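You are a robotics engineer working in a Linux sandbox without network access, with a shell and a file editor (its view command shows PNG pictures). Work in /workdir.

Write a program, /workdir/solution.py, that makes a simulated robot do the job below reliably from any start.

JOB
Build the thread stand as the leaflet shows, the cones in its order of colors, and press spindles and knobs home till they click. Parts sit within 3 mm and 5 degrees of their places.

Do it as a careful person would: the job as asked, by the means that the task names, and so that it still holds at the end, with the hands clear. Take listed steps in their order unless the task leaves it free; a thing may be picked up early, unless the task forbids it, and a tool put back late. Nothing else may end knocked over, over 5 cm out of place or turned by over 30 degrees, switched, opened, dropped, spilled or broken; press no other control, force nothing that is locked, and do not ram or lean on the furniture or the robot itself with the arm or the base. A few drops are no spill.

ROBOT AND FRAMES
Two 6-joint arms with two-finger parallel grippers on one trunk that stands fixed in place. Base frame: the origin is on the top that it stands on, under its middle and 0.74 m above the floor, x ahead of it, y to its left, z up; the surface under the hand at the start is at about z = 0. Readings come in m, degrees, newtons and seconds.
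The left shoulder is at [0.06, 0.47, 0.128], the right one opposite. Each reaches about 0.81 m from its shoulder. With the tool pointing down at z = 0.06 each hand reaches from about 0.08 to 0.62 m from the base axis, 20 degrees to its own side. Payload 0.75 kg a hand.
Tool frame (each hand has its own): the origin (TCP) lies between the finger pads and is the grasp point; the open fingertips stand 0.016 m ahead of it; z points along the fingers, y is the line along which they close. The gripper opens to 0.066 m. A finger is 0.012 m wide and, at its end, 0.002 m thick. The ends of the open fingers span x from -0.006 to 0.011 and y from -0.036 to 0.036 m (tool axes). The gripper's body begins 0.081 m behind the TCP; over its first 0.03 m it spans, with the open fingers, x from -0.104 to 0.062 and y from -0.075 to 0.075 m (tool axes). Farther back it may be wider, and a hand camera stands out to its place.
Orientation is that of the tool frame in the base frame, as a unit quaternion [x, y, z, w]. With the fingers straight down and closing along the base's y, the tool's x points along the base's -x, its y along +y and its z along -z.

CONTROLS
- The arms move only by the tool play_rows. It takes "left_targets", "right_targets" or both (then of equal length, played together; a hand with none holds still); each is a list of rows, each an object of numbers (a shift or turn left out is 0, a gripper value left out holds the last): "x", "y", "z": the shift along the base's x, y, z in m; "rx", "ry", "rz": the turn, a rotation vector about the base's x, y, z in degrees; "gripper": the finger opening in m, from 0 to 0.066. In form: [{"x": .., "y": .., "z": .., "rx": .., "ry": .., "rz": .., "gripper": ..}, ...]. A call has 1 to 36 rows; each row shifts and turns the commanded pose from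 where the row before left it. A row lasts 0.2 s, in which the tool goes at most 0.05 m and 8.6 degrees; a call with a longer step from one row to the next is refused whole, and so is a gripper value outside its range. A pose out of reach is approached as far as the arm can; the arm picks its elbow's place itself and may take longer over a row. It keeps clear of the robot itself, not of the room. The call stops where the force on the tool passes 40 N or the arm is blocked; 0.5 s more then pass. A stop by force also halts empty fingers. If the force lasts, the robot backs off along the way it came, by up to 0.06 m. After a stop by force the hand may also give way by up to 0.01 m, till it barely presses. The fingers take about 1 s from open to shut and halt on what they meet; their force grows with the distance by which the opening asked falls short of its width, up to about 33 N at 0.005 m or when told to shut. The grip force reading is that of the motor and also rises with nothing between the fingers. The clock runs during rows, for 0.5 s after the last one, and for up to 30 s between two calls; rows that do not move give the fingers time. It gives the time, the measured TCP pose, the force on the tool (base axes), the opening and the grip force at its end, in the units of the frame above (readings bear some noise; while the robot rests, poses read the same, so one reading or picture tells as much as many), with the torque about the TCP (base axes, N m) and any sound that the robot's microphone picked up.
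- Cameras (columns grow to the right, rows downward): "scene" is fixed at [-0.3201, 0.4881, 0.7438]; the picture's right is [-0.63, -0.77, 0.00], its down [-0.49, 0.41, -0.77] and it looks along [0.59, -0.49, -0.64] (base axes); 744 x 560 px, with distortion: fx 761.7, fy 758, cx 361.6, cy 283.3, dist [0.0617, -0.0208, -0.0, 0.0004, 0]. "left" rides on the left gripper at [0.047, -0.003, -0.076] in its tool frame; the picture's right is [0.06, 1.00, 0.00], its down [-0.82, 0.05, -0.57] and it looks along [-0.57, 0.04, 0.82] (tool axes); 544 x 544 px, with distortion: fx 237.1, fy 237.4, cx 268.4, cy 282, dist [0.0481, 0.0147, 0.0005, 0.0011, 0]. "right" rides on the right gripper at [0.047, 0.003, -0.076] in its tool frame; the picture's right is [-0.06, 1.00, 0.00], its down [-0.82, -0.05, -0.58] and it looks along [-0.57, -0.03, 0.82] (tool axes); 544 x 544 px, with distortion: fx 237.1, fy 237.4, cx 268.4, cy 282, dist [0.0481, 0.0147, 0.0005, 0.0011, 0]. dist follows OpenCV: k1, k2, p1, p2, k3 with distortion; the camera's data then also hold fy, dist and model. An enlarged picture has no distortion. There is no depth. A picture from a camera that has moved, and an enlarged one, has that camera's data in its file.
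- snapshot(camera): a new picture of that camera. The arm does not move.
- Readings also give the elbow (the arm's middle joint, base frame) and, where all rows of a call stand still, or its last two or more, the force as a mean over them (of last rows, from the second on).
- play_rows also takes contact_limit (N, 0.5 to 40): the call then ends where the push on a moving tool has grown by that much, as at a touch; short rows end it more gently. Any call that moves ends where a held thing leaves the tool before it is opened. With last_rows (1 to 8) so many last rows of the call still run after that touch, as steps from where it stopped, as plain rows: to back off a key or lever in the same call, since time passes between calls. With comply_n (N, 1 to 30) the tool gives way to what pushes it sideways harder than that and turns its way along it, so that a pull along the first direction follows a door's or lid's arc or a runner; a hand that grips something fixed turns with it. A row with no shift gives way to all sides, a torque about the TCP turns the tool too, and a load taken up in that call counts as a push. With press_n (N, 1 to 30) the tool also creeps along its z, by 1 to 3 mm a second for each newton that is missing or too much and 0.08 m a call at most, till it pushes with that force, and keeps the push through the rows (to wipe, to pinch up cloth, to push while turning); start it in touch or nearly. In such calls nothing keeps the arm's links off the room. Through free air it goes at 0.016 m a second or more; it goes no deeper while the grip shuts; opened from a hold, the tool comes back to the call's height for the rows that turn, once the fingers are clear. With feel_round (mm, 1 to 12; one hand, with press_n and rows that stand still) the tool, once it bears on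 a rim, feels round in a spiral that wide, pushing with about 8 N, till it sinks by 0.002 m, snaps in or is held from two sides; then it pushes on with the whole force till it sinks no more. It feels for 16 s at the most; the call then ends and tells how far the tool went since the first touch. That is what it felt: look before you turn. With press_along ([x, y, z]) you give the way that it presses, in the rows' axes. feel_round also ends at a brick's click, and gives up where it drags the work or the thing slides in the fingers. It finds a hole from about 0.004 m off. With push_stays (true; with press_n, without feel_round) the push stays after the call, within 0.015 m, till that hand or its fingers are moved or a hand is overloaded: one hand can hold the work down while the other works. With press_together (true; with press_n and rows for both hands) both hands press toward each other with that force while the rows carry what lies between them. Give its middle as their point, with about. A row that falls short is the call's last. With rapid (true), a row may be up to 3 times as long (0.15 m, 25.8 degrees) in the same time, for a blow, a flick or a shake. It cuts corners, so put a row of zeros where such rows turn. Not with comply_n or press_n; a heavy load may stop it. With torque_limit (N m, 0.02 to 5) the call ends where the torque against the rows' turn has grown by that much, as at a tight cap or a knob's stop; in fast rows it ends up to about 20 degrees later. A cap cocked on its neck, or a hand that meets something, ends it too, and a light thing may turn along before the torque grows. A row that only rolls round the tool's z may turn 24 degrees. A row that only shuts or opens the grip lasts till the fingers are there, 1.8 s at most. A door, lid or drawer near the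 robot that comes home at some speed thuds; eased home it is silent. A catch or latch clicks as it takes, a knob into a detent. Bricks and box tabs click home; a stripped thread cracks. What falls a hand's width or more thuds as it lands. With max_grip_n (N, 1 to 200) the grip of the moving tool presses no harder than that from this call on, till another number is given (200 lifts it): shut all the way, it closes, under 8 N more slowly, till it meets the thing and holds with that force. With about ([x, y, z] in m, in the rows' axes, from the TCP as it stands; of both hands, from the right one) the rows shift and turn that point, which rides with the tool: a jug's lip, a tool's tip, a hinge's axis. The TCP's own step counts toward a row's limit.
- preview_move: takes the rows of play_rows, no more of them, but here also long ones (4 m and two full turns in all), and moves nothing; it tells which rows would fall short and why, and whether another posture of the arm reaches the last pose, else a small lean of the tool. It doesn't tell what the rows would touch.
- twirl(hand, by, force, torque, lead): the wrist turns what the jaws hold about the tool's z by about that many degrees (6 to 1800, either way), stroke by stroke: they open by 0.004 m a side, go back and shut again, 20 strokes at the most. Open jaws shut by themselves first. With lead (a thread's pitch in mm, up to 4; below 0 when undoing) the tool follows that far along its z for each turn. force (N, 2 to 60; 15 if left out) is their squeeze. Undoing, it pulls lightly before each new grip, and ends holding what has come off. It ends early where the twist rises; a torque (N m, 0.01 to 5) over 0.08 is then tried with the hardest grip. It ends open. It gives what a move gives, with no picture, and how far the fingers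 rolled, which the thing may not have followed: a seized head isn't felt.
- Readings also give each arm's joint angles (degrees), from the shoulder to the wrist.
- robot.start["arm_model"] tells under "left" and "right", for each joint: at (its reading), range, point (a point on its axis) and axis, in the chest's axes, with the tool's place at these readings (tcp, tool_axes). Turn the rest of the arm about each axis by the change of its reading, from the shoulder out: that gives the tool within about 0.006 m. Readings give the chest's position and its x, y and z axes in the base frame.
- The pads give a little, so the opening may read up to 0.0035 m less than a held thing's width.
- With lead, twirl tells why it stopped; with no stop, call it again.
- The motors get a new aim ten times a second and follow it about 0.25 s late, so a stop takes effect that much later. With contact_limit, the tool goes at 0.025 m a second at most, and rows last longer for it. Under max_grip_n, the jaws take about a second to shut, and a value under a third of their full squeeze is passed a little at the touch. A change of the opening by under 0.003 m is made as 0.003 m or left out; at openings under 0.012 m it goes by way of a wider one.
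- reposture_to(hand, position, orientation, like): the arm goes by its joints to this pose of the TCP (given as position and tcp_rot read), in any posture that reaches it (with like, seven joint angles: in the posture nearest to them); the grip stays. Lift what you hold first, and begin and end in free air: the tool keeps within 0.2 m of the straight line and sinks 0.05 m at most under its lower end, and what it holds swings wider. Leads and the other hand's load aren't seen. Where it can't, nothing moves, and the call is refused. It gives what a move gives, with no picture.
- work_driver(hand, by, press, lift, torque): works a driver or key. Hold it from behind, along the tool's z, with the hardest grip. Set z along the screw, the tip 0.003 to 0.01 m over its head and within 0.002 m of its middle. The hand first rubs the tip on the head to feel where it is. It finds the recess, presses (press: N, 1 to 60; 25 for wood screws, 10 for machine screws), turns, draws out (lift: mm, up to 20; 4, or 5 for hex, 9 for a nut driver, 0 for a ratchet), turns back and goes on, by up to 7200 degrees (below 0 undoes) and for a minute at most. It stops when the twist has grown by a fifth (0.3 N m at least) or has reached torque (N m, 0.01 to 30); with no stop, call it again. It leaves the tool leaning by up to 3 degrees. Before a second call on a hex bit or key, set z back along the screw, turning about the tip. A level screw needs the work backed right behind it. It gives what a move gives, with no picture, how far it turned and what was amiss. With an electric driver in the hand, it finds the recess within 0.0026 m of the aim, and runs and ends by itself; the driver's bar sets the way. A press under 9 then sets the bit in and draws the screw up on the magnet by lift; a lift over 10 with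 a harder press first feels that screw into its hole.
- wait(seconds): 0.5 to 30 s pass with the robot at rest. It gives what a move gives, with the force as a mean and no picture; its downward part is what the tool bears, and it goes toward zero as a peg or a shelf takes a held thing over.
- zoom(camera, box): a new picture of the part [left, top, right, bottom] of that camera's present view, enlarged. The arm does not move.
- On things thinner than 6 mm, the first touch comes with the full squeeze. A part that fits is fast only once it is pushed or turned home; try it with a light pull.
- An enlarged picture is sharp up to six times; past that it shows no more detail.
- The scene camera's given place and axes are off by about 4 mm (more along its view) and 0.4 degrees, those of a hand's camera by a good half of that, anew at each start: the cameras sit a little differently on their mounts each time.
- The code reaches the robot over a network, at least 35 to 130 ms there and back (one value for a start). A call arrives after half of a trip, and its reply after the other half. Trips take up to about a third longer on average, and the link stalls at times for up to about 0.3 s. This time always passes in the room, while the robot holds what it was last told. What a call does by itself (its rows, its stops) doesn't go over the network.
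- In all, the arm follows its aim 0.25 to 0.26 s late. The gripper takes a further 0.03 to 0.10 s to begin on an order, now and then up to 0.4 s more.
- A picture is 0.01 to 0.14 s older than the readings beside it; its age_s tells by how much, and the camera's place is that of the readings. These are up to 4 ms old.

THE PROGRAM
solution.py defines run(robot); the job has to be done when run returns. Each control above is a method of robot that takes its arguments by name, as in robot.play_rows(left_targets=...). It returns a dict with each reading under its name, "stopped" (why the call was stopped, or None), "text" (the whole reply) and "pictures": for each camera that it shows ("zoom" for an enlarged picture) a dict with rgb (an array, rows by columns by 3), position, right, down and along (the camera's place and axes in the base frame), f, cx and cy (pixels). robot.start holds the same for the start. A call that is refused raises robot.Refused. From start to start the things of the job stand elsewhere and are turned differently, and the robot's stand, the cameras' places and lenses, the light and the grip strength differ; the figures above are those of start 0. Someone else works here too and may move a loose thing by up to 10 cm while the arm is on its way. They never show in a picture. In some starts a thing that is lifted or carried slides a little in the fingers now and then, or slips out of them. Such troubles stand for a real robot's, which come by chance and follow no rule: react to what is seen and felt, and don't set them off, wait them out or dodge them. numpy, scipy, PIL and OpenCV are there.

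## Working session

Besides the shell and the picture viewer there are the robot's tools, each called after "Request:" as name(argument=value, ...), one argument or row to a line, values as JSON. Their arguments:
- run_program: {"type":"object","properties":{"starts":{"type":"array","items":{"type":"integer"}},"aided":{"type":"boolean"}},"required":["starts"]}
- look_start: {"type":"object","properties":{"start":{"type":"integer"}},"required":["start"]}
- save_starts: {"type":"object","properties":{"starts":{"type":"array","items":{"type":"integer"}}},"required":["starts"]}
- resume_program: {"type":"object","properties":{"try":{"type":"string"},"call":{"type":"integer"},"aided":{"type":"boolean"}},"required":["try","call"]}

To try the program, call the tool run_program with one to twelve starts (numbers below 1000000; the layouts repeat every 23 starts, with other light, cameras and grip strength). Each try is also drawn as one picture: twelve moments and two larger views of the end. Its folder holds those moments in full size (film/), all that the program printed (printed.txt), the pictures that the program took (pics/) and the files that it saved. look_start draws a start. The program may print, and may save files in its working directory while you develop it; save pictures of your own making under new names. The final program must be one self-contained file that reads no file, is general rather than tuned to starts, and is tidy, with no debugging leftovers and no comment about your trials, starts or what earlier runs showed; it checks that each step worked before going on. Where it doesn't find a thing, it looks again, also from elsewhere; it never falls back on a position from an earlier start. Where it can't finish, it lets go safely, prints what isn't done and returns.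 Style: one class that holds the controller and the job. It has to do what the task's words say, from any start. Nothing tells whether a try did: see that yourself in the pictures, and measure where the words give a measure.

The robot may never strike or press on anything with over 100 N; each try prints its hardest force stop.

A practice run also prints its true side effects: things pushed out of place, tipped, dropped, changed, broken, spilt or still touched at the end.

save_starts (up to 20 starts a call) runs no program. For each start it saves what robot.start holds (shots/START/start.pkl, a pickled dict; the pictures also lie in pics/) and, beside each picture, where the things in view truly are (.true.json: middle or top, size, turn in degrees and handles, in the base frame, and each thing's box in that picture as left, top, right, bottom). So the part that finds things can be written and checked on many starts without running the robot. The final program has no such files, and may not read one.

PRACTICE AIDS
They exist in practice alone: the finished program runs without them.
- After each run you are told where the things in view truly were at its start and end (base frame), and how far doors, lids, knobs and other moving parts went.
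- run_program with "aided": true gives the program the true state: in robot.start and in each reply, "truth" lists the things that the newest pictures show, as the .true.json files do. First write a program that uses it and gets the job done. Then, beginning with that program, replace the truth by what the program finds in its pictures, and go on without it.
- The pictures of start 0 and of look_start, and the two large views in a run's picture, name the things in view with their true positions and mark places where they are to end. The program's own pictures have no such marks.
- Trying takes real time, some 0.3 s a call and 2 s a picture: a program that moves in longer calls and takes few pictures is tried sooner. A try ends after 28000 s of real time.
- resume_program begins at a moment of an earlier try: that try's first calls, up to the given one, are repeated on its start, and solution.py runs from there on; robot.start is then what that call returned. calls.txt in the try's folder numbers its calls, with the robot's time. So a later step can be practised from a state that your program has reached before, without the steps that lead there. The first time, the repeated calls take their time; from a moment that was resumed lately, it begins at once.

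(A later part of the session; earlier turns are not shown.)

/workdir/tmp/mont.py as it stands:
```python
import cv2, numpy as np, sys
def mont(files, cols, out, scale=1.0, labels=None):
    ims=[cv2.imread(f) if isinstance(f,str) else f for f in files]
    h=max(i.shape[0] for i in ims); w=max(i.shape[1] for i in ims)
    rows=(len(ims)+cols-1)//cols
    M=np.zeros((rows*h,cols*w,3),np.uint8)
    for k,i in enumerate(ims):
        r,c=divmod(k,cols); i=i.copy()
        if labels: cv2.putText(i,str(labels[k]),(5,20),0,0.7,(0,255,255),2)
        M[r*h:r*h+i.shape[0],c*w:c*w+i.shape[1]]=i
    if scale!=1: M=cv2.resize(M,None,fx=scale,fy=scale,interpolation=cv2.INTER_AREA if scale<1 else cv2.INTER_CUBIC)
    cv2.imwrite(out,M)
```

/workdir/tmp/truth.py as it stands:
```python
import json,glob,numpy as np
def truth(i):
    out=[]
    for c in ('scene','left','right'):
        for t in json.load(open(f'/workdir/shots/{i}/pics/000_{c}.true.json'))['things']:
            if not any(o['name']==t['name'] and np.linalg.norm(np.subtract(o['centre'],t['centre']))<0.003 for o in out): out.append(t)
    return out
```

```bash
cd /workdir; cat > solution.py <<'E'
import numpy as np
def run(robot):
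    print(robot.start.get('truth'))
    print([m for m in dir(robot) if not m.startswith('_')])
    r=robot.zoom(camera='scene',box=[60,0,420,260]); print(r['text']); print({k:v for k,v in r['pictures']['zoom'].items() if k!='rgb'}, r['pictures']['zoom']['rgb'].shape)
    r=robot.zoom(camera='scene',box=[80,30,240,150])
    r=robot.zoom(camera='scene',box=[230,0,390,120])
    r=robot.zoom(camera='scene',box=[120,110,280,250])
    r=robot.zoom(camera='scene',box=[230,90,390,210])
    r=robot.zoom(camera='scene',box=[160,260,320,430])
    r=robot.zoom(camera='scene',box=[260,120,480,240])
    r=robot.zoom(camera='scene',box=[300,180,530,350])
    r=robot.snapshot(camera='right'); print(r['text'])
    r=robot.zoom(camera='right',box=[180,280,420,520]); print({k:v for k,v in r['pictures']['zoom'].items() if k!='rgb'}, r['pictures']['zoom']['rgb'].shape)
    r=robot.play_rows(right_targets=[{'z':0.01}]); print(r['text']); print(r.keys(), r['pictures'].keys())
    r=robot.preview_move(right_targets=[{'x':0.5}]); print(r['text']); print(r.keys())
    r=robot.wait(seconds=0.5); print(r['text'])
E
```

```text
(no output)
```

Request:
run_program(
  starts=[2],
  aided=true,
)

```text
start 2: the program ran to its end; ended at 3 s after 13 calls; force stops 0; side effects: none; picture: runs/003_start2/film.png
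truly, at the start (base frame, m): thread stand base middle [0.296, -0.018, 0.011], turned -89.0 degrees; felt pad middle [0.382, -0.292, 0.005], turned 57.0 degrees; embroidery cone middle [0.507, -0.227, 0.035], turned 78.0 degrees; felt pad middle [0.082, -0.218, 0.005], turned 67.0 degrees; embroidery cone middle [0.123, 0.105, 0.035], turned -98.0 degrees; felt pad middle [0.198, -0.353, 0.005], turned 115.0 degrees; embroidery cone middle [0.387, 0.191, 0.035], turned 109.0 degrees; felt pad middle [0.27, -0.433, 0.005], turned -153.0 degrees; embroidery cone middle [0.396, 0.303, 0.035], turned 81.0 degrees; thread guide bar middle [0.466, -0.022, 0.017], turned -92.0 degrees; guide post middle [0.319, 0.344, 0.091], turned -116.0 degrees; guide post middle [0.279, 0.263, 0.091], turned -116.0 degrees; spindle middle [0.279, 0.363, 0.053], turned -116.0 degrees; spindle middle [0.259, 0.323, 0.053], turned -116.0 degrees; spindle middle [0.239, 0.283, 0.053], turned -116.0 degrees; spindle middle [0.299, 0.303, 0.053], turned -116.0 degrees
truly, at the end (base frame, m): thread stand base middle [0.296, -0.018, 0.011], turned -89.0 degrees; felt pad middle [0.382, -0.292, 0.005], turned 57.0 degrees; embroidery cone middle [0.507, -0.227, 0.035], turned 78.0 degrees; felt pad middle [0.082, -0.218, 0.005], turned 67.0 degrees; embroidery cone middle [0.123, 0.105, 0.035], turned -98.0 degrees; felt pad middle [0.198, -0.353, 0.005], turned 115.0 degrees; embroidery cone middle [0.387, 0.191, 0.035], turned 109.0 degrees; felt pad middle [0.27, -0.433, 0.005], turned -153.0 degrees; embroidery cone middle [0.396, 0.303, 0.035], turned 81.0 degrees; thread guide bar middle [0.466, -0.022, 0.017], turned -92.0 degrees; guide post middle [0.319, 0.344, 0.091], turned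 -116.0 degrees; guide post middle [0.279, 0.263, 0.091], turned -116.0 degrees; spindle middle [0.279, 0.363, 0.053], turned -116.0 degrees; spindle middle [0.259, 0.323, 0.053], turned -116.0 degrees; spindle middle [0.239, 0.283, 0.053], turned -116.0 degrees; spindle middle [0.299, 0.303, 0.053], turned -116.0 degrees
4, 744, 3)
taken
{'position': array([ 0.3022, -0.0444,  0.2877]), 'right': array([ 0.0498,  0.9986, -0.0216]), 'down': array([ 0.8252, -0.0289,  0.5641]), 'along': array([ 0.5627, -0.0459, -0.8255]), 'f': 546.3, 'cx': 202.5, 'cy': 15.3, 'age_s': 0.037} (544, 544, 3)
t: 1.7
left_position: [0.3964, 0.3942, 0.2692]
left_tcp_rot: [0.002, 1.0, 0.002, -0.01]
left_ft_force: [-0.3, 0.8, 0.2]
left_moment: [-0.04, 0.04, -0.03]
left_grip_width: 0.066
left_finger_force: 0.1
left_joint angles: [12.7, -1.5, 0.0, 83.9, 0.0, 98.8, 12.5]
left_elbow: [0.1099, 0.4593, 0.4301]
right_position: [0.347, -0.0486, 0.2244]
right_tcp_rot: [-0.005, 1.0, -0.008, -0.006]
right_ft_force: [-9.5, -14.5, -7.2]
right_moment: [0.09, -0.05, -0.01]
right_grip_width: 0.066
right_finger_force: 0.1
right_joint angles: [55.7, 37.1, 0.0, 34.8, 0.1, 109.2, 55.2]
right_elbow: [0.1891, -0.2809, 0.331]
right joints allow a turn about the tool's z of: [120.0, -230.0]
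chest position: [-0.0003, -0.0001, 0.128]
chest axes: [[1.0, 0.0, 0.0], [0.0, 1.0, 0.0], [0.0, 0.0, 1.0]]
dict_keys(['stopped', 'text', 't', 'left_position', 'left_tcp_rot', 'left_ft_force', 'left_moment', 'left_grip_width', 'left_finger_force', 'left_joint angles', 'left_elbow', 'right_position', 'right_tcp_rot', 'right_ft_force', 'right_moment', 'right_grip_width', 'right_finger_force', 'right_joint angles', 'right_elbow', "right joints allow a turn about the tool's z of", 'chest position', 'chest axes', 'truth', 'pictures']) dict_keys([])
right hand would fall short: row 1 (row 1: the arm is stretched; short by 0.476 m and 0.0 degrees; no clear posture reaches the last pose from here)
dict_keys(['stopped', 'text', 'right hand would fall short', 'truth', 'pictures'])
t: 2.8
left_position: [0.3964, 0.3941, 0.2692]
left_tcp_rot: [0.002, 1.0, 0.002, -0.01]
left_ft_force: [-0.8, 0.5, 1.2]
left_mean force: [0.29, -0.05, 0.76]
left_moment: [-0.04, 0.08, -0.08]
left_grip_width: 0.066
left_finger_force: 0.1
left_joint angles: [12.7, -1.5, 0.0, 83.9, 0.0, 98.8, 12.5]
left_elbow: [0.1099, 0.4593, 0.4301]
right_position: [0.347, -0.0486, 0.2245]
right_tcp_rot: [-0.005, 1.0, -0.008, -0.006]
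right_ft_force: [-9.7, -13.9, -7.4]
right_mean force: [-9.63, -14.25, -7.16]
right_moment: [0.07, -0.04, -0.01]
right_grip_width: 0.066
right_finger_force: 0.0
right_joint angles: [55.7, 37.2, 0.0, 34.7, 0.1, 109.3, 55.2]
right_elbow: [0.1891, -0.2809, 0.331]
chest position: [-0.0003, -0.0001, 0.128]
chest axes: [[1.0, 0.0, 0.0], [0.0, 1.0, 0.0], [0.0, 0.0, 1.0]]
```

Request:
look_start(
  start=5,
)

```text
t: 0.0
left_position: [0.3203, 0.1494, 0.2145]
left_tcp_rot: [0.003, 1.0, 0.009, -0.007]
left_ft_force: [0.2, -0.2, -0.3]
left_moment: [-0.02, -0.02, 0.02]
left_grip_width: 0.0659
left_finger_force: 0.0
left_joint angles: [50.9, 11.4, 0.0, 77.9, 0.0, 92.1, 50.6]
left_elbow: [0.1341, 0.3788, 0.4099]
right_position: [0.2664, -0.1101, 0.2724]
right_tcp_rot: [-0.003, 1.0, -0.009, -0.006]
right_ft_force: [0.1, 0.0, 0.2]
right_moment: [0.04, -0.04, -0.02]
right_grip_width: 0.0659
right_finger_force: 0.0
right_joint angles: [60.1, 13.2, 0.0, 64.2, 0.1, 103.8, 59.7]
right_elbow: [0.123, -0.36, 0.407]
chest position: [0.0002, -0.0001, 0.1277]
chest axes: [[1.0, -0.0004, 0.0], [0.0004, 1.0, 0.0], [0.0, 0.0, 1.0]]
pictures: runs/004_start5/pics/000_scene.png, runs/004_start5/pics/000_right.png, runs/004_start5/pics/000_left.png
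```

```bash
cd /workdir; ls -R runs/003_start2; cat runs/003_start2/printed.txt | cut -c1-1500 | head -8; cat runs/003_start2/calls.txt; python3 -c "
import sys,glob; sys.path.insert(0,'tmp')
from mont import *
f=sorted(glob.glob('runs/003_start2/pics/*zoom*.png'))
mont(f[1:5],2,'tmp/a.png')
mont(f[5:9],2,'tmp/b.png')
"
```

```text
runs/003_start2:
calls.txt
film
film.png
pics
printed.txt
solution.py

runs/003_start2/film:
00_0s.png
01_0s.png
02_0s.png
03_0s.png
04_0s.png
05_0s.png
06_3s.png
07_3s.png
08_3s.png
09_3s.png
10_3s.png
11_3s.png

runs/003_start2/pics:
000_left.json
000_left.png
000_right.json
000_right.png
000_scene.json
000_scene.png
001_zoom.json
001_zoom.png
002_zoom.json
002_zoom.png
003_zoom.json
003_zoom.png
004_zoom.json
004_zoom.png
005_zoom.json
005_zoom.png
006_zoom.json
006_zoom.png
007_zoom.json
007_zoom.png
008_zoom.json
008_zoom.png
009_right.json
009_right.png
010_zoom.json
010_zoom.png
[{'name': 'thread stand base', 'centre': [0.296, -0.018, 0.011], 'size': [0.336, 0.084, 0.021], 'yaw': -89.0, 'tilt': 0, 'foot_top_z': [0.0, 0.021]}, {'name': 'felt pad', 'centre': [0.382, -0.292, 0.005], 'size': [0.048, 0.048, 0.01], 'yaw': 57.0, 'tilt': 0, 'foot_top_z': [0.0, 0.01]}, {'name': 'embroidery cone', 'centre': [0.507, -0.227, 0.035], 'size': [0.044, 0.042, 0.07], 'yaw': 78.0, 'tilt': 0, 'foot_top_z': [0.0, 0.07]}, {'name': 'felt pad', 'centre': [0.082, -0.218, 0.005], 'size': [0.048, 0.048, 0.01], 'yaw': 67.0, 'tilt': 0, 'foot_top_z': [0.0, 0.01]}, {'name': 'embroidery cone', 'centre': [0.123, 0.105, 0.035], 'size': [0.044, 0.042, 0.07], 'yaw': -98.0, 'tilt': 0, 'foot_top_z': [0.0, 0.07]}, {'name': 'felt pad', 'centre': [0.198, -0.353, 0.005], 'size': [0.048, 0.048, 0.01], 'yaw': 115.0, 'tilt': 0, 'foot_top_z': [0.0, 0.01]}, {'name': 'embroidery cone',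 'centre': [0.387, 0.191, 0.035], 'size': [0.044, 0.042, 0.07], 'yaw': 109.0, 'tilt': 0, 'foot_top_z': [0.0, 0.07]}, {'name': 'felt pad', 'centre': [0.27, -0.433, 0.005], 'size': [0.048, 0.048, 0.01], 'yaw': -153.0, 'tilt': 0, 'foot_top_z': [0.0, 0.01]}, {'name': 'embroidery cone', 'centre': [0.396, 0.303, 0.035], 'size': [0.044, 0.042, 0.07], 'yaw': 81.0, 'tilt': 0, 'foot_top_z': [0.0, 0.07]}, {'name': 'thread guide bar', 'centre': [0.466, -0.022, 0.017], 'size': [0.32, 0.022, 0.009], 'yaw': -92.0, 'tilt': 0, 'foot_top_z': [0.012, 0.021]}, {'name': 'guide post', 'centre': [0.319, 0.344, 0.091], 'size': [0.012, 0.01
['Refused', 'start']
2.08 times; it has an f, cx and cy of its own
{'position': array([-0.1767,  0.4095,  0.9031]), 'right': array([-0.5662, -0.8242,  0.    ]), 'down': array([-0.6861,  0.4713, -0.5543]), 'along': array([ 0.4568, -0.3138, -0.8323]), 'f': 1513.4, 'cx': 622.3, 'cy': 600.0, 'age_s': 0.023} (564, 744, 3)
taken
{'position': array([ 0.3022, -0.0444,  0.2877]), 'right': array([ 0.0498,  0.9986, -0.0216]), 'down': array([ 0.8252, -0.0289,  0.5641]), 'along': array([ 0.5627, -0.0459, -0.8255]), 'f': 546.3, 'cx': 202.5, 'cy': 15.3, 'age_s': 0.037} (544, 544, 3)
t: 1.7
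left_position: [0.3964, 0.3942, 0.2692]
1 0.1 s zoom
2 0.2 s zoom
3 0.3 s zoom
4 0.4 s zoom
5 0.5 s zoom
6 0.6 s zoom
7 0.6 s zoom
8 0.7 s zoom
9 0.8 s snapshot
10 0.9 s zoom
11 1.7 s play_rows
12 1.8 s preview_move
13 2.8 s wait
```

View /workdir/tmp/a.png

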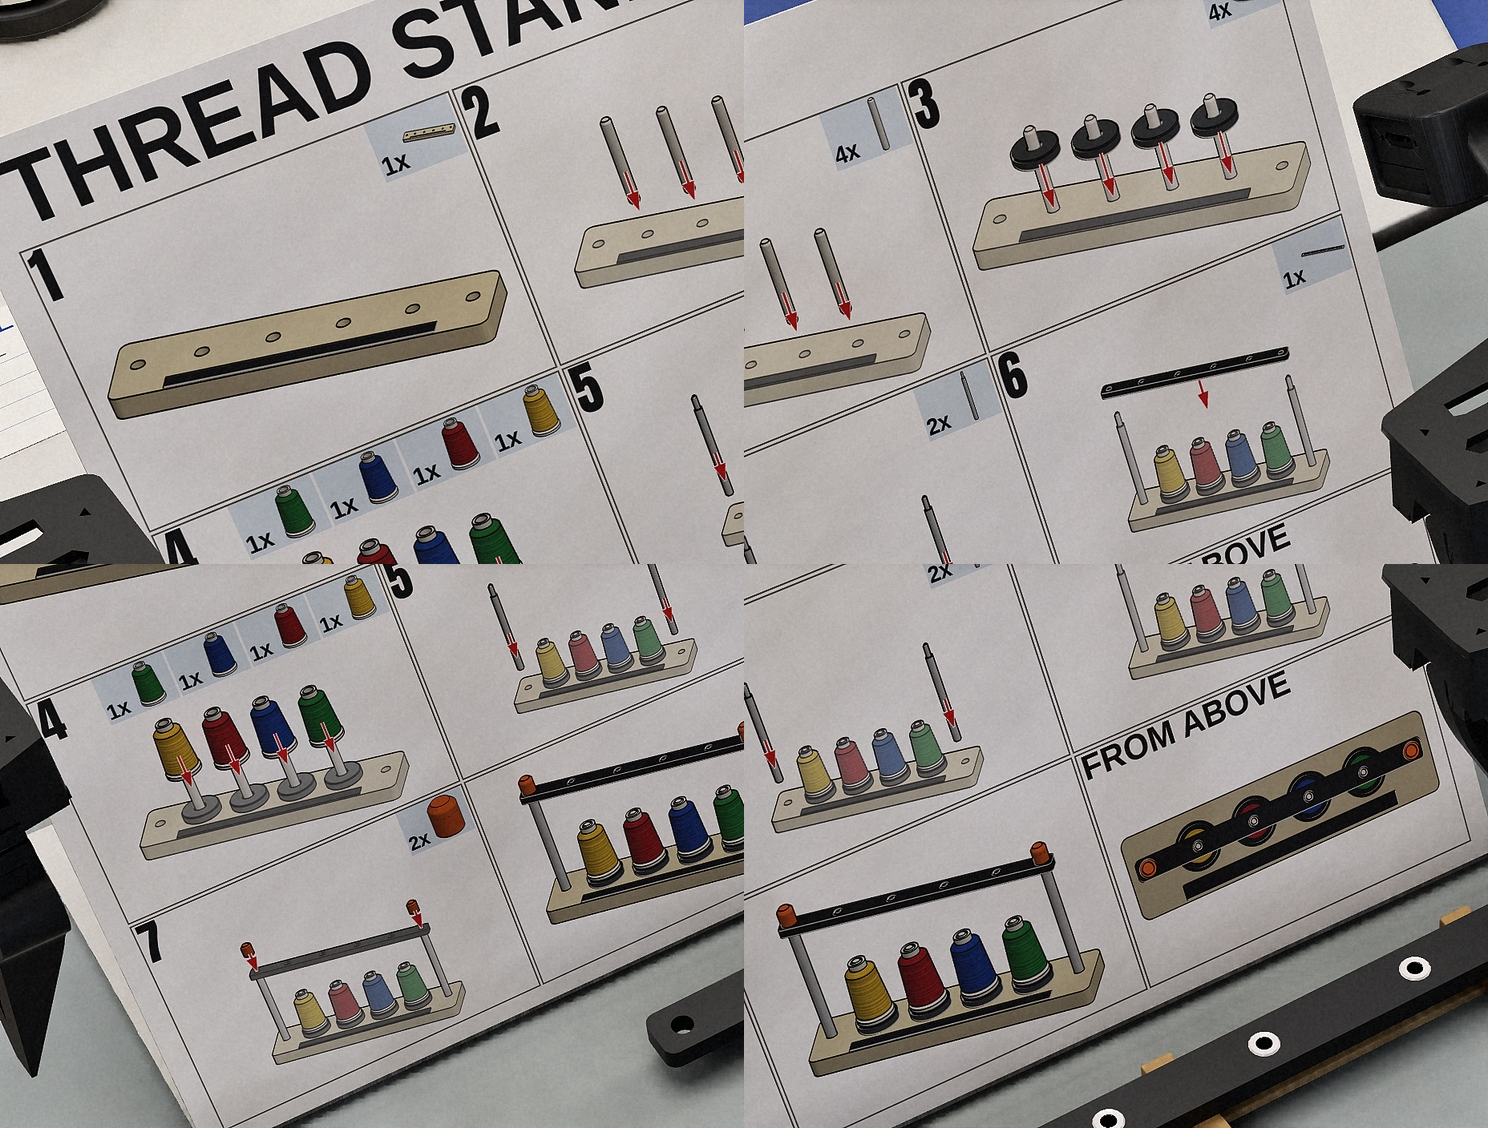

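View /workdir/tmp/b.png

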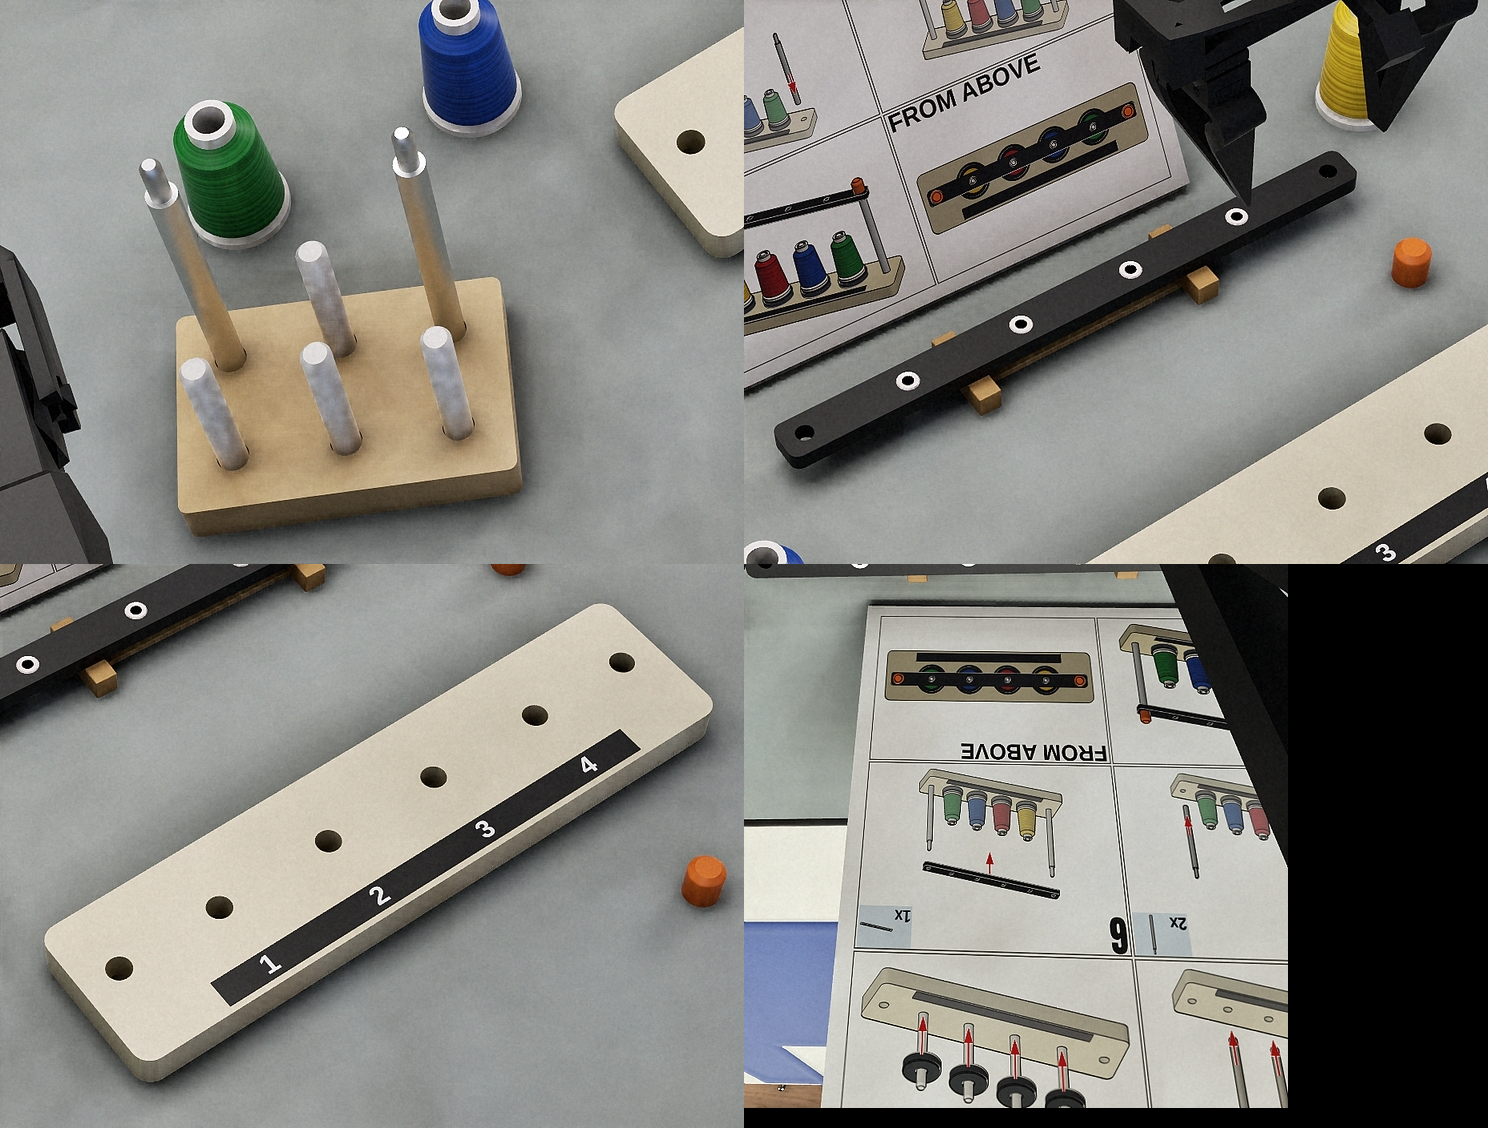

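View /workdir/runs/004_start5/pics/000_scene.png

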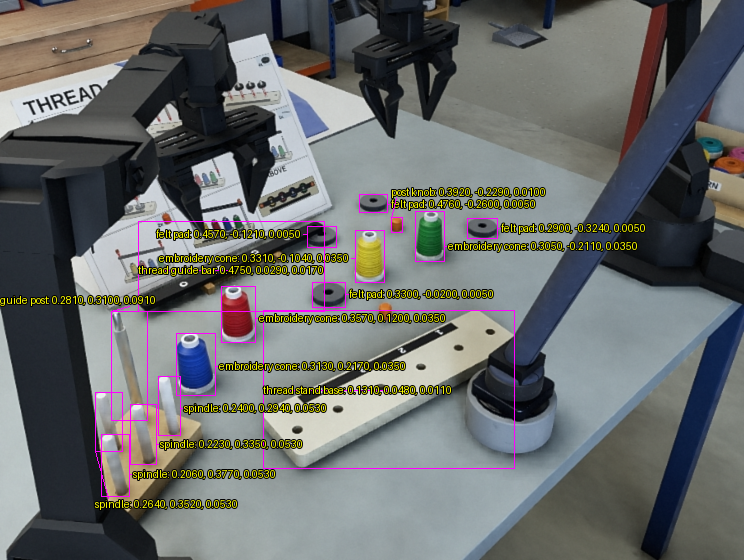

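```bash
cd /workdir
cat > tmp/geo.py <<'E'
import json, cv2, numpy as np
def load(path):
    j=json.load(open(path[:-4]+'.json')); j={k:(np.array(v,float) if isinstance(v,list) else v) for k,v in j.items()}
    j['rgb']=cv2.imread(path)[:,:,::-1].copy(); return j
def Rcam(p):
    R=np.stack([p['right'],p['down'],p['along']],1); u,s,vt=np.linalg.svd(R); return u@vt
def back(p,uv,z):
    uv=np.atleast_2d(uv).astype(float)
    d=np.c_[(uv[:,0]-p['cx'])/p['f'],(uv[:,1]-p['cy'])/p.get('fy',p['f']),np.ones(len(uv))]@Rcam(p).T
    return p['position']+d*((z-p['position'][2])/d[:,2])[:,None]
E
python3 - <<'E'
import sys; sys.path.insert(0,'/workdir/tmp')
from geo import *
p=load('/workdir/runs/003_start2/pics/008_zoom.png')
g=cv2.cvtColor(p['rgb'],cv2.COLOR_RGB2GRAY)
n,l,st,c=cv2.connectedComponentsWithStats((g<130).astype(np.uint8))
H=[]
for i in range(1,n):
    if 300<st[i,4]<700 and st[i,2]<32:
        P=back(p,c[i],0.021)[0]; ys,xs=np.nonzero(l==i); Q=back(p,np.c_[xs,ys],0.021); print(c[i],P, np.sqrt(np.linalg.eigvalsh(np.cov(Q[:,:2].T)))*4); H.append(P)
H=np.array(sorted(H,key=lambda h:h[1])); print(np.linalg.norm(np.diff(H,axis=0),axis=1))
print(back(p,[[211,420],[230,442],[622,165],[641,185]],0.021))
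p=load('/workdir/runs/003_start2/pics/007_zoom.png')
print(back(p,[[60,433],[163,380],[277,324],[386,270],[492,216],[584,171]],0.021))
E
```

```text
[ 9.8787062  10.16442049] [0.52352026 0.04269266 0.021     ] [0.01040066 0.01724346]
[621.49127182  98.18952618] [ 0.30839875 -0.17094377  0.021     ] [0.0123196 0.0125015]
[534.53066038 150.95990566] [ 0.30694904 -0.1159017   0.021     ] [0.01236122 0.01255569]
[433.13303769 212.83370288] [ 0.30515719 -0.05375128  0.021     ] [0.01238488 0.01261741]
[328.05496829 276.63636364] [0.30351109 0.00821416 0.021     ] [0.0124302  0.01246833]
[218.97575758 343.04444444] [0.30178702 0.07023038 0.021     ] [0.01225279 0.01250552]
[118.71673004 404.10646388] [0.30024811 0.12522148 0.021     ] [0.01236811 0.01251095]
[0.05506116 0.06217624 0.0619873  0.22269442 0.2234367  0.05501263]
[[ 0.27036424  0.09629863  0.021     ]
 [ 0.25635591  0.09587752  0.021     ]
 [ 0.27692574 -0.1447033   0.021     ]
 [ 0.26272418 -0.14436003  0.021     ]]
[[ 0.47053268  0.12150904  0.021     ]
 [ 0.47034545  0.06628662  0.021     ]
 [ 0.46876579  0.00405835  0.021     ]
 [ 0.46744333 -0.05756241  0.021     ]
 [ 0.46690177 -0.1200126   0.021     ]
 [ 0.46541497 -0.17513484  0.021     ]]
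```

```bash
cd /workdir; mkdir -p exp; cat > exp/core.py <<'E'
import numpy as np, pickle, cv2
from scipy.spatial.transform import Rotation as Rot
SH={'left':np.array([.06,.47,.128]),'right':np.array([.06,-.47,.128])}
def tool_R(az,tilt=0.0):
    """tool leaning so that its fingers point toward azimuth az (deg); tool x points back"""
    R0=np.array([[-1,0,0],[0,1,0],[0,0,-1.]])
    return Rot.from_euler('z',az,degrees=True).as_matrix()@Rot.from_euler('y',-tilt,degrees=True).as_matrix()@R0
class D:
    def __init__(s,robot):
        s.r=robot; s.last=robot.start; s.log=[]; s.n=0
    def pose(s,h):
        return np.array(s.last[h+'_position']),Rot.from_quat(s.last[h+'_tcp_rot']).as_matrix()
    def rec(s,tag,r,**k):
        d={a:b for a,b in r.items() if a not in('pictures',)}; d['tag']=tag; d.update(k); s.log.append(d)
    def rows(s,h,rows,tag='',**k):
        r=s.r.play_rows(**{h+'_targets':rows},**k); s.last=r; s.rec(tag,r,hand=h,rows=rows)
        if r['stopped']: print('STOP',tag,r['stopped'])
        return r
    def go(s,h,p,R=None,grip=None,step=0.04,tag='go',hold=0,**k):
        p0,R0=s.pose(h); dp=np.array(p)-p0
        rv=np.zeros(3) if R is None else Rot.from_matrix(R@R0.T).as_rotvec(degrees=True)
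        n=int(max(1,np.ceil(np.linalg.norm(dp)/step),np.ceil(np.linalg.norm(rv)/8)))
        row=dict(zip(('x','y','z','rx','ry','rz'),map(float,np.r_[dp,rv]/n)))
        if grip is not None: row['gripper']=grip
        return s.rows(h,[row]*n+[{}]*hold,tag,**k)
    def by(s,h,d,n=1,tag='by',hold=0,**k):
        row=dict(zip(('x','y','z','rx','ry','rz'),map(float,np.array(d)/n)))
        return s.rows(h,[row]*n+[{}]*hold,tag,**k)
    def grip(s,h,w,**k):
        return s.rows(h,[{'gripper':w}],'grip',**k)
    def snap(s,c,box=None,tag='',hand=None):
        r=s.r.snapshot(camera=c) if box is None else s.r.zoom(camera=c,box=[int(b) for b in box])
        s.n+=1; s.rec('pic',s.last,n=s.n,cam=c,box=box,note=tag,truth=r.get('truth'))
        return list(r['pictures'].values())[0]
    def save(s):
        pickle.dump(s.log,open('log.pkl','wb'))
    def show(s,h,tag=''):
        r=s.last; print(tag,'t',r['t'],r[h+'_position'],'F',r[h+'_ft_force'],'M',r[h+'_moment'],'w',r[h+'_grip_width'],r[h+'_finger_force'],r['stopped'],{k:v for k,v in r.items() if 'sound' in k or 'hear' in k})
E
cat > exp/e1.py <<'E'
def run(robot):
    d=D(robot)
    T=robot.start['truth']; b=[t for t in T if t['name']=='thread stand base'][0]; c=np.array(b['centre'])
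    rng=np.random.default_rng(1)
    try:
        d.go('right',[0.25,-0.35,0.28],tool_R(0))
        for h,sg in (('left',1),('right',-1)):
            d.go(h,[c[0],sg*0.15,0.25],tool_R(0))
            for i in range(16):
                while True:
                    p=np.array([c[0]+rng.uniform(-0.09,0.03),c[1]+sg*rng.uniform(-0.05,0.15),rng.uniform(0.13,0.2)])
                    rad=np.degrees(np.arctan2(*(p-SH[h])[[1,0]]))
                    if i%2: R=tool_R(rad+rng.uniform(-10,10),rng.uniform(0,30)); p=p+np.array([0,sg*0.05,0])
                    else: R=tool_R(rng.uniform(-40,40),rng.uniform(-10,0))
                    if np.linalg.norm(p-R[:,2]*0.2-SH[h])<0.585: break
                d.go(h,p,R); d.show(h,str(np.round(p,4))); d.snap(h)
            d.go(h,[c[0]-0.02,c[1]+sg*0.08,0.15],tool_R(0)); d.snap(h)
            if h=='left':
                for ax in range(3):
                    for sgn in (1,1,1,1,1,1,-1,-1,-1,-1,-1,-1):
                        v=np.zeros(3); v[ax]=sgn*0.001; d.by(h,v); d.show(h,'step %d %d'%(ax,sgn)); d.snap(h)
            d.go(h,[0.25,sg*0.35,0.28],tool_R(0))
    finally: d.save()
E
cat exp/core.py exp/e1.py > solution.py
```

```text
(no output)
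```

Request:
run_program(
  starts=[2,21],
  aided=true,
)

```text
start 2: the program ran to its end; ended at 128 s after 145 calls; force stops 0; side effects: none; picture: runs/005_start2/film.png
truly, at the start (base frame, m): thread stand base middle [0.296, -0.018, 0.011], turned -89.0 degrees; felt pad middle [0.382, -0.292, 0.005], turned 57.0 degrees; embroidery cone middle [0.507, -0.227, 0.035], turned 78.0 degrees; felt pad middle [0.082, -0.218, 0.005], turned 67.0 degrees; embroidery cone middle [0.123, 0.105, 0.035], turned -98.0 degrees; felt pad middle [0.198, -0.353, 0.005], turned 115.0 degrees; embroidery cone middle [0.387, 0.191, 0.035], turned 109.0 degrees; felt pad middle [0.27, -0.433, 0.005], turned -153.0 degrees; embroidery cone middle [0.396, 0.303, 0.035], turned 81.0 degrees; thread guide bar middle [0.466, -0.022, 0.017], turned -92.0 degrees; guide post middle [0.319, 0.344, 0.091], turned -116.0 degrees; guide post middle [0.279, 0.263, 0.091], turned -116.0 degrees; spindle middle [0.279, 0.363, 0.053], turned -116.0 degrees; spindle middle [0.259, 0.323, 0.053], turned -116.0 degrees; spindle middle [0.239, 0.283, 0.053], turned -116.0 degrees; spindle middle [0.299, 0.303, 0.053], turned -116.0 degrees
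truly, at the end (base frame, m): thread stand base middle [0.296, -0.018, 0.011], turned -89.0 degrees; felt pad middle [0.382, -0.292, 0.005], turned 57.0 degrees; embroidery cone middle [0.507, -0.227, 0.035], turned 78.0 degrees; felt pad middle [0.082, -0.218, 0.005], turned 67.0 degrees; embroidery cone middle [0.123, 0.105, 0.035], turned -98.0 degrees; felt pad middle [0.198, -0.353, 0.005], turned 115.0 degrees; embroidery cone middle [0.387, 0.191, 0.035], turned 109.0 degrees; felt pad middle [0.27, -0.433, 0.005], turned -153.0 degrees; embroidery cone middle [0.396, 0.303, 0.035], turned 81.0 degrees; thread guide bar middle [0.466, -0.022, 0.017], turned -92.0 degrees; guide post middle [0.319, 0.344, 0.091], turned -116.0 degrees; guide post middle [0.279, 0.263, 0.091], turned -116.0 degrees; spindle middle [0.279, 0.363, 0.053], turned -116.0 degrees; spindle middle [0.259, 0.323, 0.053], turned -116.0 degrees; spindle middle [0.239, 0.283, 0.053], turned -116.0 degrees; spindle middle [0.299, 0.303, 0.053], turned -116.0 degrees
 -3.5] M [-0.09, -0.06, -0.13] w 0.066 0.0 None {}
step 2 -1 t 77.3 [0.2781, 0.0617, 0.1555] F [-0.1, 2.0, -0.5] M [0.11, 0.07, -0.11] w 0.066 0.1 None {}
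step 2 -1 t 78.2 [0.2784, 0.0613, 0.1555] F [-1.0, 2.9, 0.5] M [0.12, 0.08, -0.08] w 0.066 0.1 None {}
step 2 -1 t 79.0 [0.2787, 0.0607, 0.1554] F [0.6, 1.2, 1.7] M [0.1, 0.07, -0.07] w 0.066 0.1 None {}
step 2 -1 t 79.9 [0.2789, 0.0599, 0.1552] F [2.3, -2.4, 2.3] M [0.13, 0.06, -0.11] w 0.066 0.1 None {}
step 2 -1 t 80.7 [0.2791, 0.0594, 0.155] F [2.1, -2.9, 3.2] M [0.15, 0.04, -0.04] w 0.066 0.1 None {}
[0.2565 0.0108 0.1743] t 86.4 [0.2559, 0.0101, 0.1703] F [-6.0, -13.3, -4.6] M [0.05, -0.12, 0.09] w 0.066 0.1 None {}
[ 0.2845 -0.1042  0.1907] t 89.0 [0.2846, -0.0996, 0.1903] F [4.2, 8.5, 1.2] M [-0.09, 0.02, -0.07] w 0.066 0.2 None {}
[ 0.247  -0.0767  0.1437] t 90.7 [0.2503, -0.0822, 0.148] F [-3.5, -9.6, -3.2] M [0.03, -0.09, 0.14] w 0.066 0.1 None {}
[ 0.2368 -0.0326  0.148 ] t 92.8 [0.2373, -0.0305, 0.1414] F [4.3, 8.0, -0.4] M [-0.08, -0.01, -0.07] w 0.066 0.2 None {}
[ 0.2214 -0.0432  0.1595] t 95.2 [0.2164, -0.0433, 0.1648] F [-4.1, -10.7, -2.8] M [0.02, -0.05, 0.11] w 0.066 0.1 None {}
[ 0.2764 -0.1859  0.1809] t 97.1 [0.2785, -0.1827, 0.1809] F [4.9, 7.7, 2.0] M [-0.1, 0.01, -0.11] w 0.066 0.1 None {}
[0.2501 0.0101 0.1442] t 99.8 [0.2535, 0.004, 0.1439] F [-5.2, -14.0, -2.6] M [0.01, -0.09, 0.09] w 0.066 0.2 None {}
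[ 0.2436 -0.1333  0.198 ] t 102.8 [0.2402, -0.1259, 0.197] F [2.0, 7.9, 2.2] M [-0.13, 0.05, -0.05] w 0.066 0.2 None {}
[ 0.2971 -0.0874  0.1942] t 105.1 [0.2953, -0.0899, 0.1957] F [-5.7, -9.8, -4.0] M [0.03, -0.05, 0.1] w 0.066 0.1 None {}
[ 0.2153 -0.1157  0.1449] t 107.1 [0.2206, -0.1152, 0.1442] F [4.9, 7.6, 0.5] M [-0.07, -0.01, -0.07] w 0.066 0.1 None {}
[ 0.3002 -0.027   0.1838] t 109.4 [0.2963, -0.0277, 0.184] F [-7.6, -13.6, -4.8] M [-0.02, -0.06, 0.09] w 0.066 0.0 None {}
[ 0.3218 -0.0983  0.1507] t 111.7 [0.3237, -0.0948, 0.1457] F [7.5, 9.7, 0.6] M [-0.07, 0.01, -0.07] w 0.066 0.0 None {}
[ 0.294  -0.0056  0.1575] t 114.5 [0.2968, -0.0117, 0.1619] F [-5.7, -15.0, -4.2] M [0.03, -0.06, 0.1] w 0.066 0.2 None {}
[ 0.2528 -0.2129  0.1738] t 117.4 [0.2483, -0.2088, 0.178] F [3.4, 5.8, 1.3] M [-0.1, 0.04, -0.05] w 0.066 0.0 None {}
[ 0.2431 -0.0471  0.1959] t 120.3 [0.2463, -0.051, 0.192] F [-2.5, -10.1, -4.0] M [-0.01, -0.09, 0.11] w 0.066 0.1 None {}
[ 0.297  -0.09    0.1749] t 123.1 [0.2952, -0.0847, 0.1704] F [4.2, 9.7, 1.3] M [-0.14, 0.02, -0.1] w 0.066 0.0 None {}

start 21: the program ran to its end; ended at 125 s after 145 calls; force stops 0; side effects: none; picture: runs/005_start21/film.png
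truly, at the start (base frame, m): thread stand base middle [0.304, -0.022, 0.011], turned -90.0 degrees; felt pad middle [0.138, -0.24, 0.005], turned 99.0 degrees; embroidery cone middle [0.078, 0.112, 0.035], turned 91.0 degrees; felt pad middle [0.405, -0.148, 0.005], turned -4.0 degrees; embroidery cone middle [0.302, 0.203, 0.035], turned -27.0 degrees; felt pad middle [0.255, -0.286, 0.005], turned -98.0 degrees; embroidery cone middle [0.434, -0.232, 0.035], turned -170.0 degrees; felt pad middle [0.363, -0.324, 0.005], turned 89.0 degrees; embroidery cone middle [0.39, 0.254, 0.035], turned 143.0 degrees; thread guide bar middle [0.466, 0.035, 0.017], turned -89.0 degrees; guide post middle [0.253, 0.381, 0.091], turned -100.0 degrees; guide post middle [0.238, 0.292, 0.091], turned -100.0 degrees; spindle middle [0.21, 0.388, 0.053], turned -100.0 degrees; spindle middle [0.202, 0.343, 0.053], turned -100.0 degrees; spindle middle [0.195, 0.299, 0.053], turned -100.0 degrees; spindle middle [0.245, 0.336, 0.053], turned -100.0 degrees
truly, at the end (base frame, m): thread stand base middle [0.304, -0.022, 0.011], turned -90.0 degrees; felt pad middle [0.138, -0.24, 0.005], turned 99.0 degrees; embroidery cone middle [0.078, 0.112, 0.035], turned 91.0 degrees; felt pad middle [0.405, -0.148, 0.005], turned -4.0 degrees; embroidery cone middle [0.302, 0.203, 0.035], turned -27.0 degrees; felt pad middle [0.255, -0.286, 0.005], turned -98.0 degrees; embroidery cone middle [0.434, -0.232, 0.035], turned -170.0 degrees; felt pad middle [0.363, -0.324, 0.005], turned 89.0 degrees; embroidery cone middle [0.39, 0.254, 0.035], turned 143.0 degrees; thread guide bar middle [0.466, 0.035, 0.017], turned -89.0 degrees; guide post middle [0.253, 0.381, 0.091], turned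 -100.0 degrees; guide post middle [0.238, 0.292, 0.091], turned -100.0 degrees; spindle middle [0.21, 0.388, 0.053], turned -100.0 degrees; spindle middle [0.202, 0.343, 0.053], turned -100.0 degrees; spindle middle [0.195, 0.299, 0.053], turned -100.0 degrees; spindle middle [0.245, 0.336, 0.053], turned -100.0 degrees
.7] M [0.1, 0.02, -0.08] w 0.066 0.0 None {}
step 2 -1 t 75.2 [0.2832, 0.0614, 0.1562] F [-1.2, 3.6, -1.0] M [0.11, 0.0, -0.08] w 0.066 0.1 None {}
step 2 -1 t 76.1 [0.2838, 0.0603, 0.1563] F [1.9, -2.0, 1.3] M [0.11, 0.02, -0.07] w 0.066 0.0 None {}
step 2 -1 t 77.0 [0.2839, 0.0601, 0.1563] F [-1.5, 2.5, 0.8] M [0.09, 0.05, -0.04] w 0.066 0.1 None {}
step 2 -1 t 77.9 [0.2844, 0.0591, 0.1561] F [2.6, -3.7, 2.6] M [0.09, 0.02, -0.07] w 0.066 0.1 None {}
step 2 -1 t 78.9 [0.2844, 0.0591, 0.1557] F [4.5, -5.1, 2.7] M [0.15, 0.04, -0.08] w 0.066 0.1 None {}
[0.2448 0.0134 0.148 ] t 84.8 [0.2451, 0.0126, 0.1455] F [-5.7, -13.6, -3.6] M [-0.06, -0.04, -0.08] w 0.066 0.0 None {}
[ 0.2294 -0.0972  0.1595] t 86.9 [0.2293, -0.0926, 0.1582] F [2.6, 9.0, 1.4] M [-0.12, -0.02, -0.07] w 0.066 0.1 None {}
[ 0.2844 -0.1399  0.1809] t 89.8 [0.2835, -0.1419, 0.184] F [-5.1, -6.6, -4.3] M [0.03, -0.12, 0.16] w 0.066 0.0 None {}
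[ 0.2581 -0.0439  0.1442] t 92.5 [0.262, -0.0476, 0.1425] F [-3.9, -8.3, -2.1] M [-0.15, -0.06, -0.09] w 0.066 0.1 None {}
[ 0.2516 -0.0873  0.198 ] t 94.4 [0.2493, -0.082, 0.191] F [-1.2, -0.9, -4.3] M [0.04, -0.12, 0.11] w 0.066 0.2 None {}
[ 0.3051 -0.1414  0.1942] t 96.5 [0.3056, -0.1393, 0.1991] F [5.1, 8.5, 3.3] M [-0.09, 0.02, -0.13] w 0.066 0.2 None {}
[ 0.2233 -0.0697  0.1449] t 99.6 [0.2237, -0.0758, 0.1498] F [-3.3, -7.9, -2.2] M [0.05, -0.12, 0.12] w 0.066 0.0 None {}
[ 0.3082 -0.081   0.1838] t 102.7 [0.3051, -0.0785, 0.1811] F [-6.6, -9.8, -3.1] M [0.05, -0.07, -0.1] w 0.066 0.1 None {}
[ 0.3298 -0.0523  0.1507] t 104.4 [0.329, -0.0519, 0.1506] F [-8.3, -12.2, -4.4] M [0.02, -0.07, 0.1] w 0.066 0.0 None {}
[ 0.302  -0.0596  0.1575] t 106.3 [0.3075, -0.0602, 0.1517] F [5.5, 8.4, 0.5] M [-0.04, -0.02, -0.09] w 0.066 0.0 None {}
[ 0.2608 -0.1669  0.1738] t 108.4 [0.2568, -0.1643, 0.1761] F [1.8, 2.7, -2.6] M [0.02, -0.11, 0.09] w 0.066 0.0 None {}
[ 0.2511 -0.1011  0.1959] t 110.5 [0.255, -0.1031, 0.198] F [4.3, 7.6, 2.0] M [-0.08, -0.03, -0.06] w 0.066 0.1 None {}
[ 0.305  -0.044   0.1749] t 113.3 [0.3, -0.0446, 0.1768] F [-7.0, -10.9, -4.1] M [0.02, -0.07, 0.1] w 0.066 0.0 None {}
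[ 0.2745 -0.0253  0.1646] t 116.2 [0.2804, -0.0236, 0.1551] F [7.0, 13.3, 0.9] M [-0.13, -0.02, -0.08] w 0.066 0.0 None {}
[ 0.3038 -0.0606  0.1446] t 118.1 [0.2991, -0.0621, 0.1546] F [-7.4, -11.3, -3.3] M [0.06, -0.06, 0.08] w 0.066 0.0 None {}
[ 0.2504 -0.2218  0.1484] t 120.1 [0.2509, -0.218, 0.1521] F [3.8, 6.5, 1.9] M [-0.13, 0.0, 0.0] w 0.066 0.0 None {}
```

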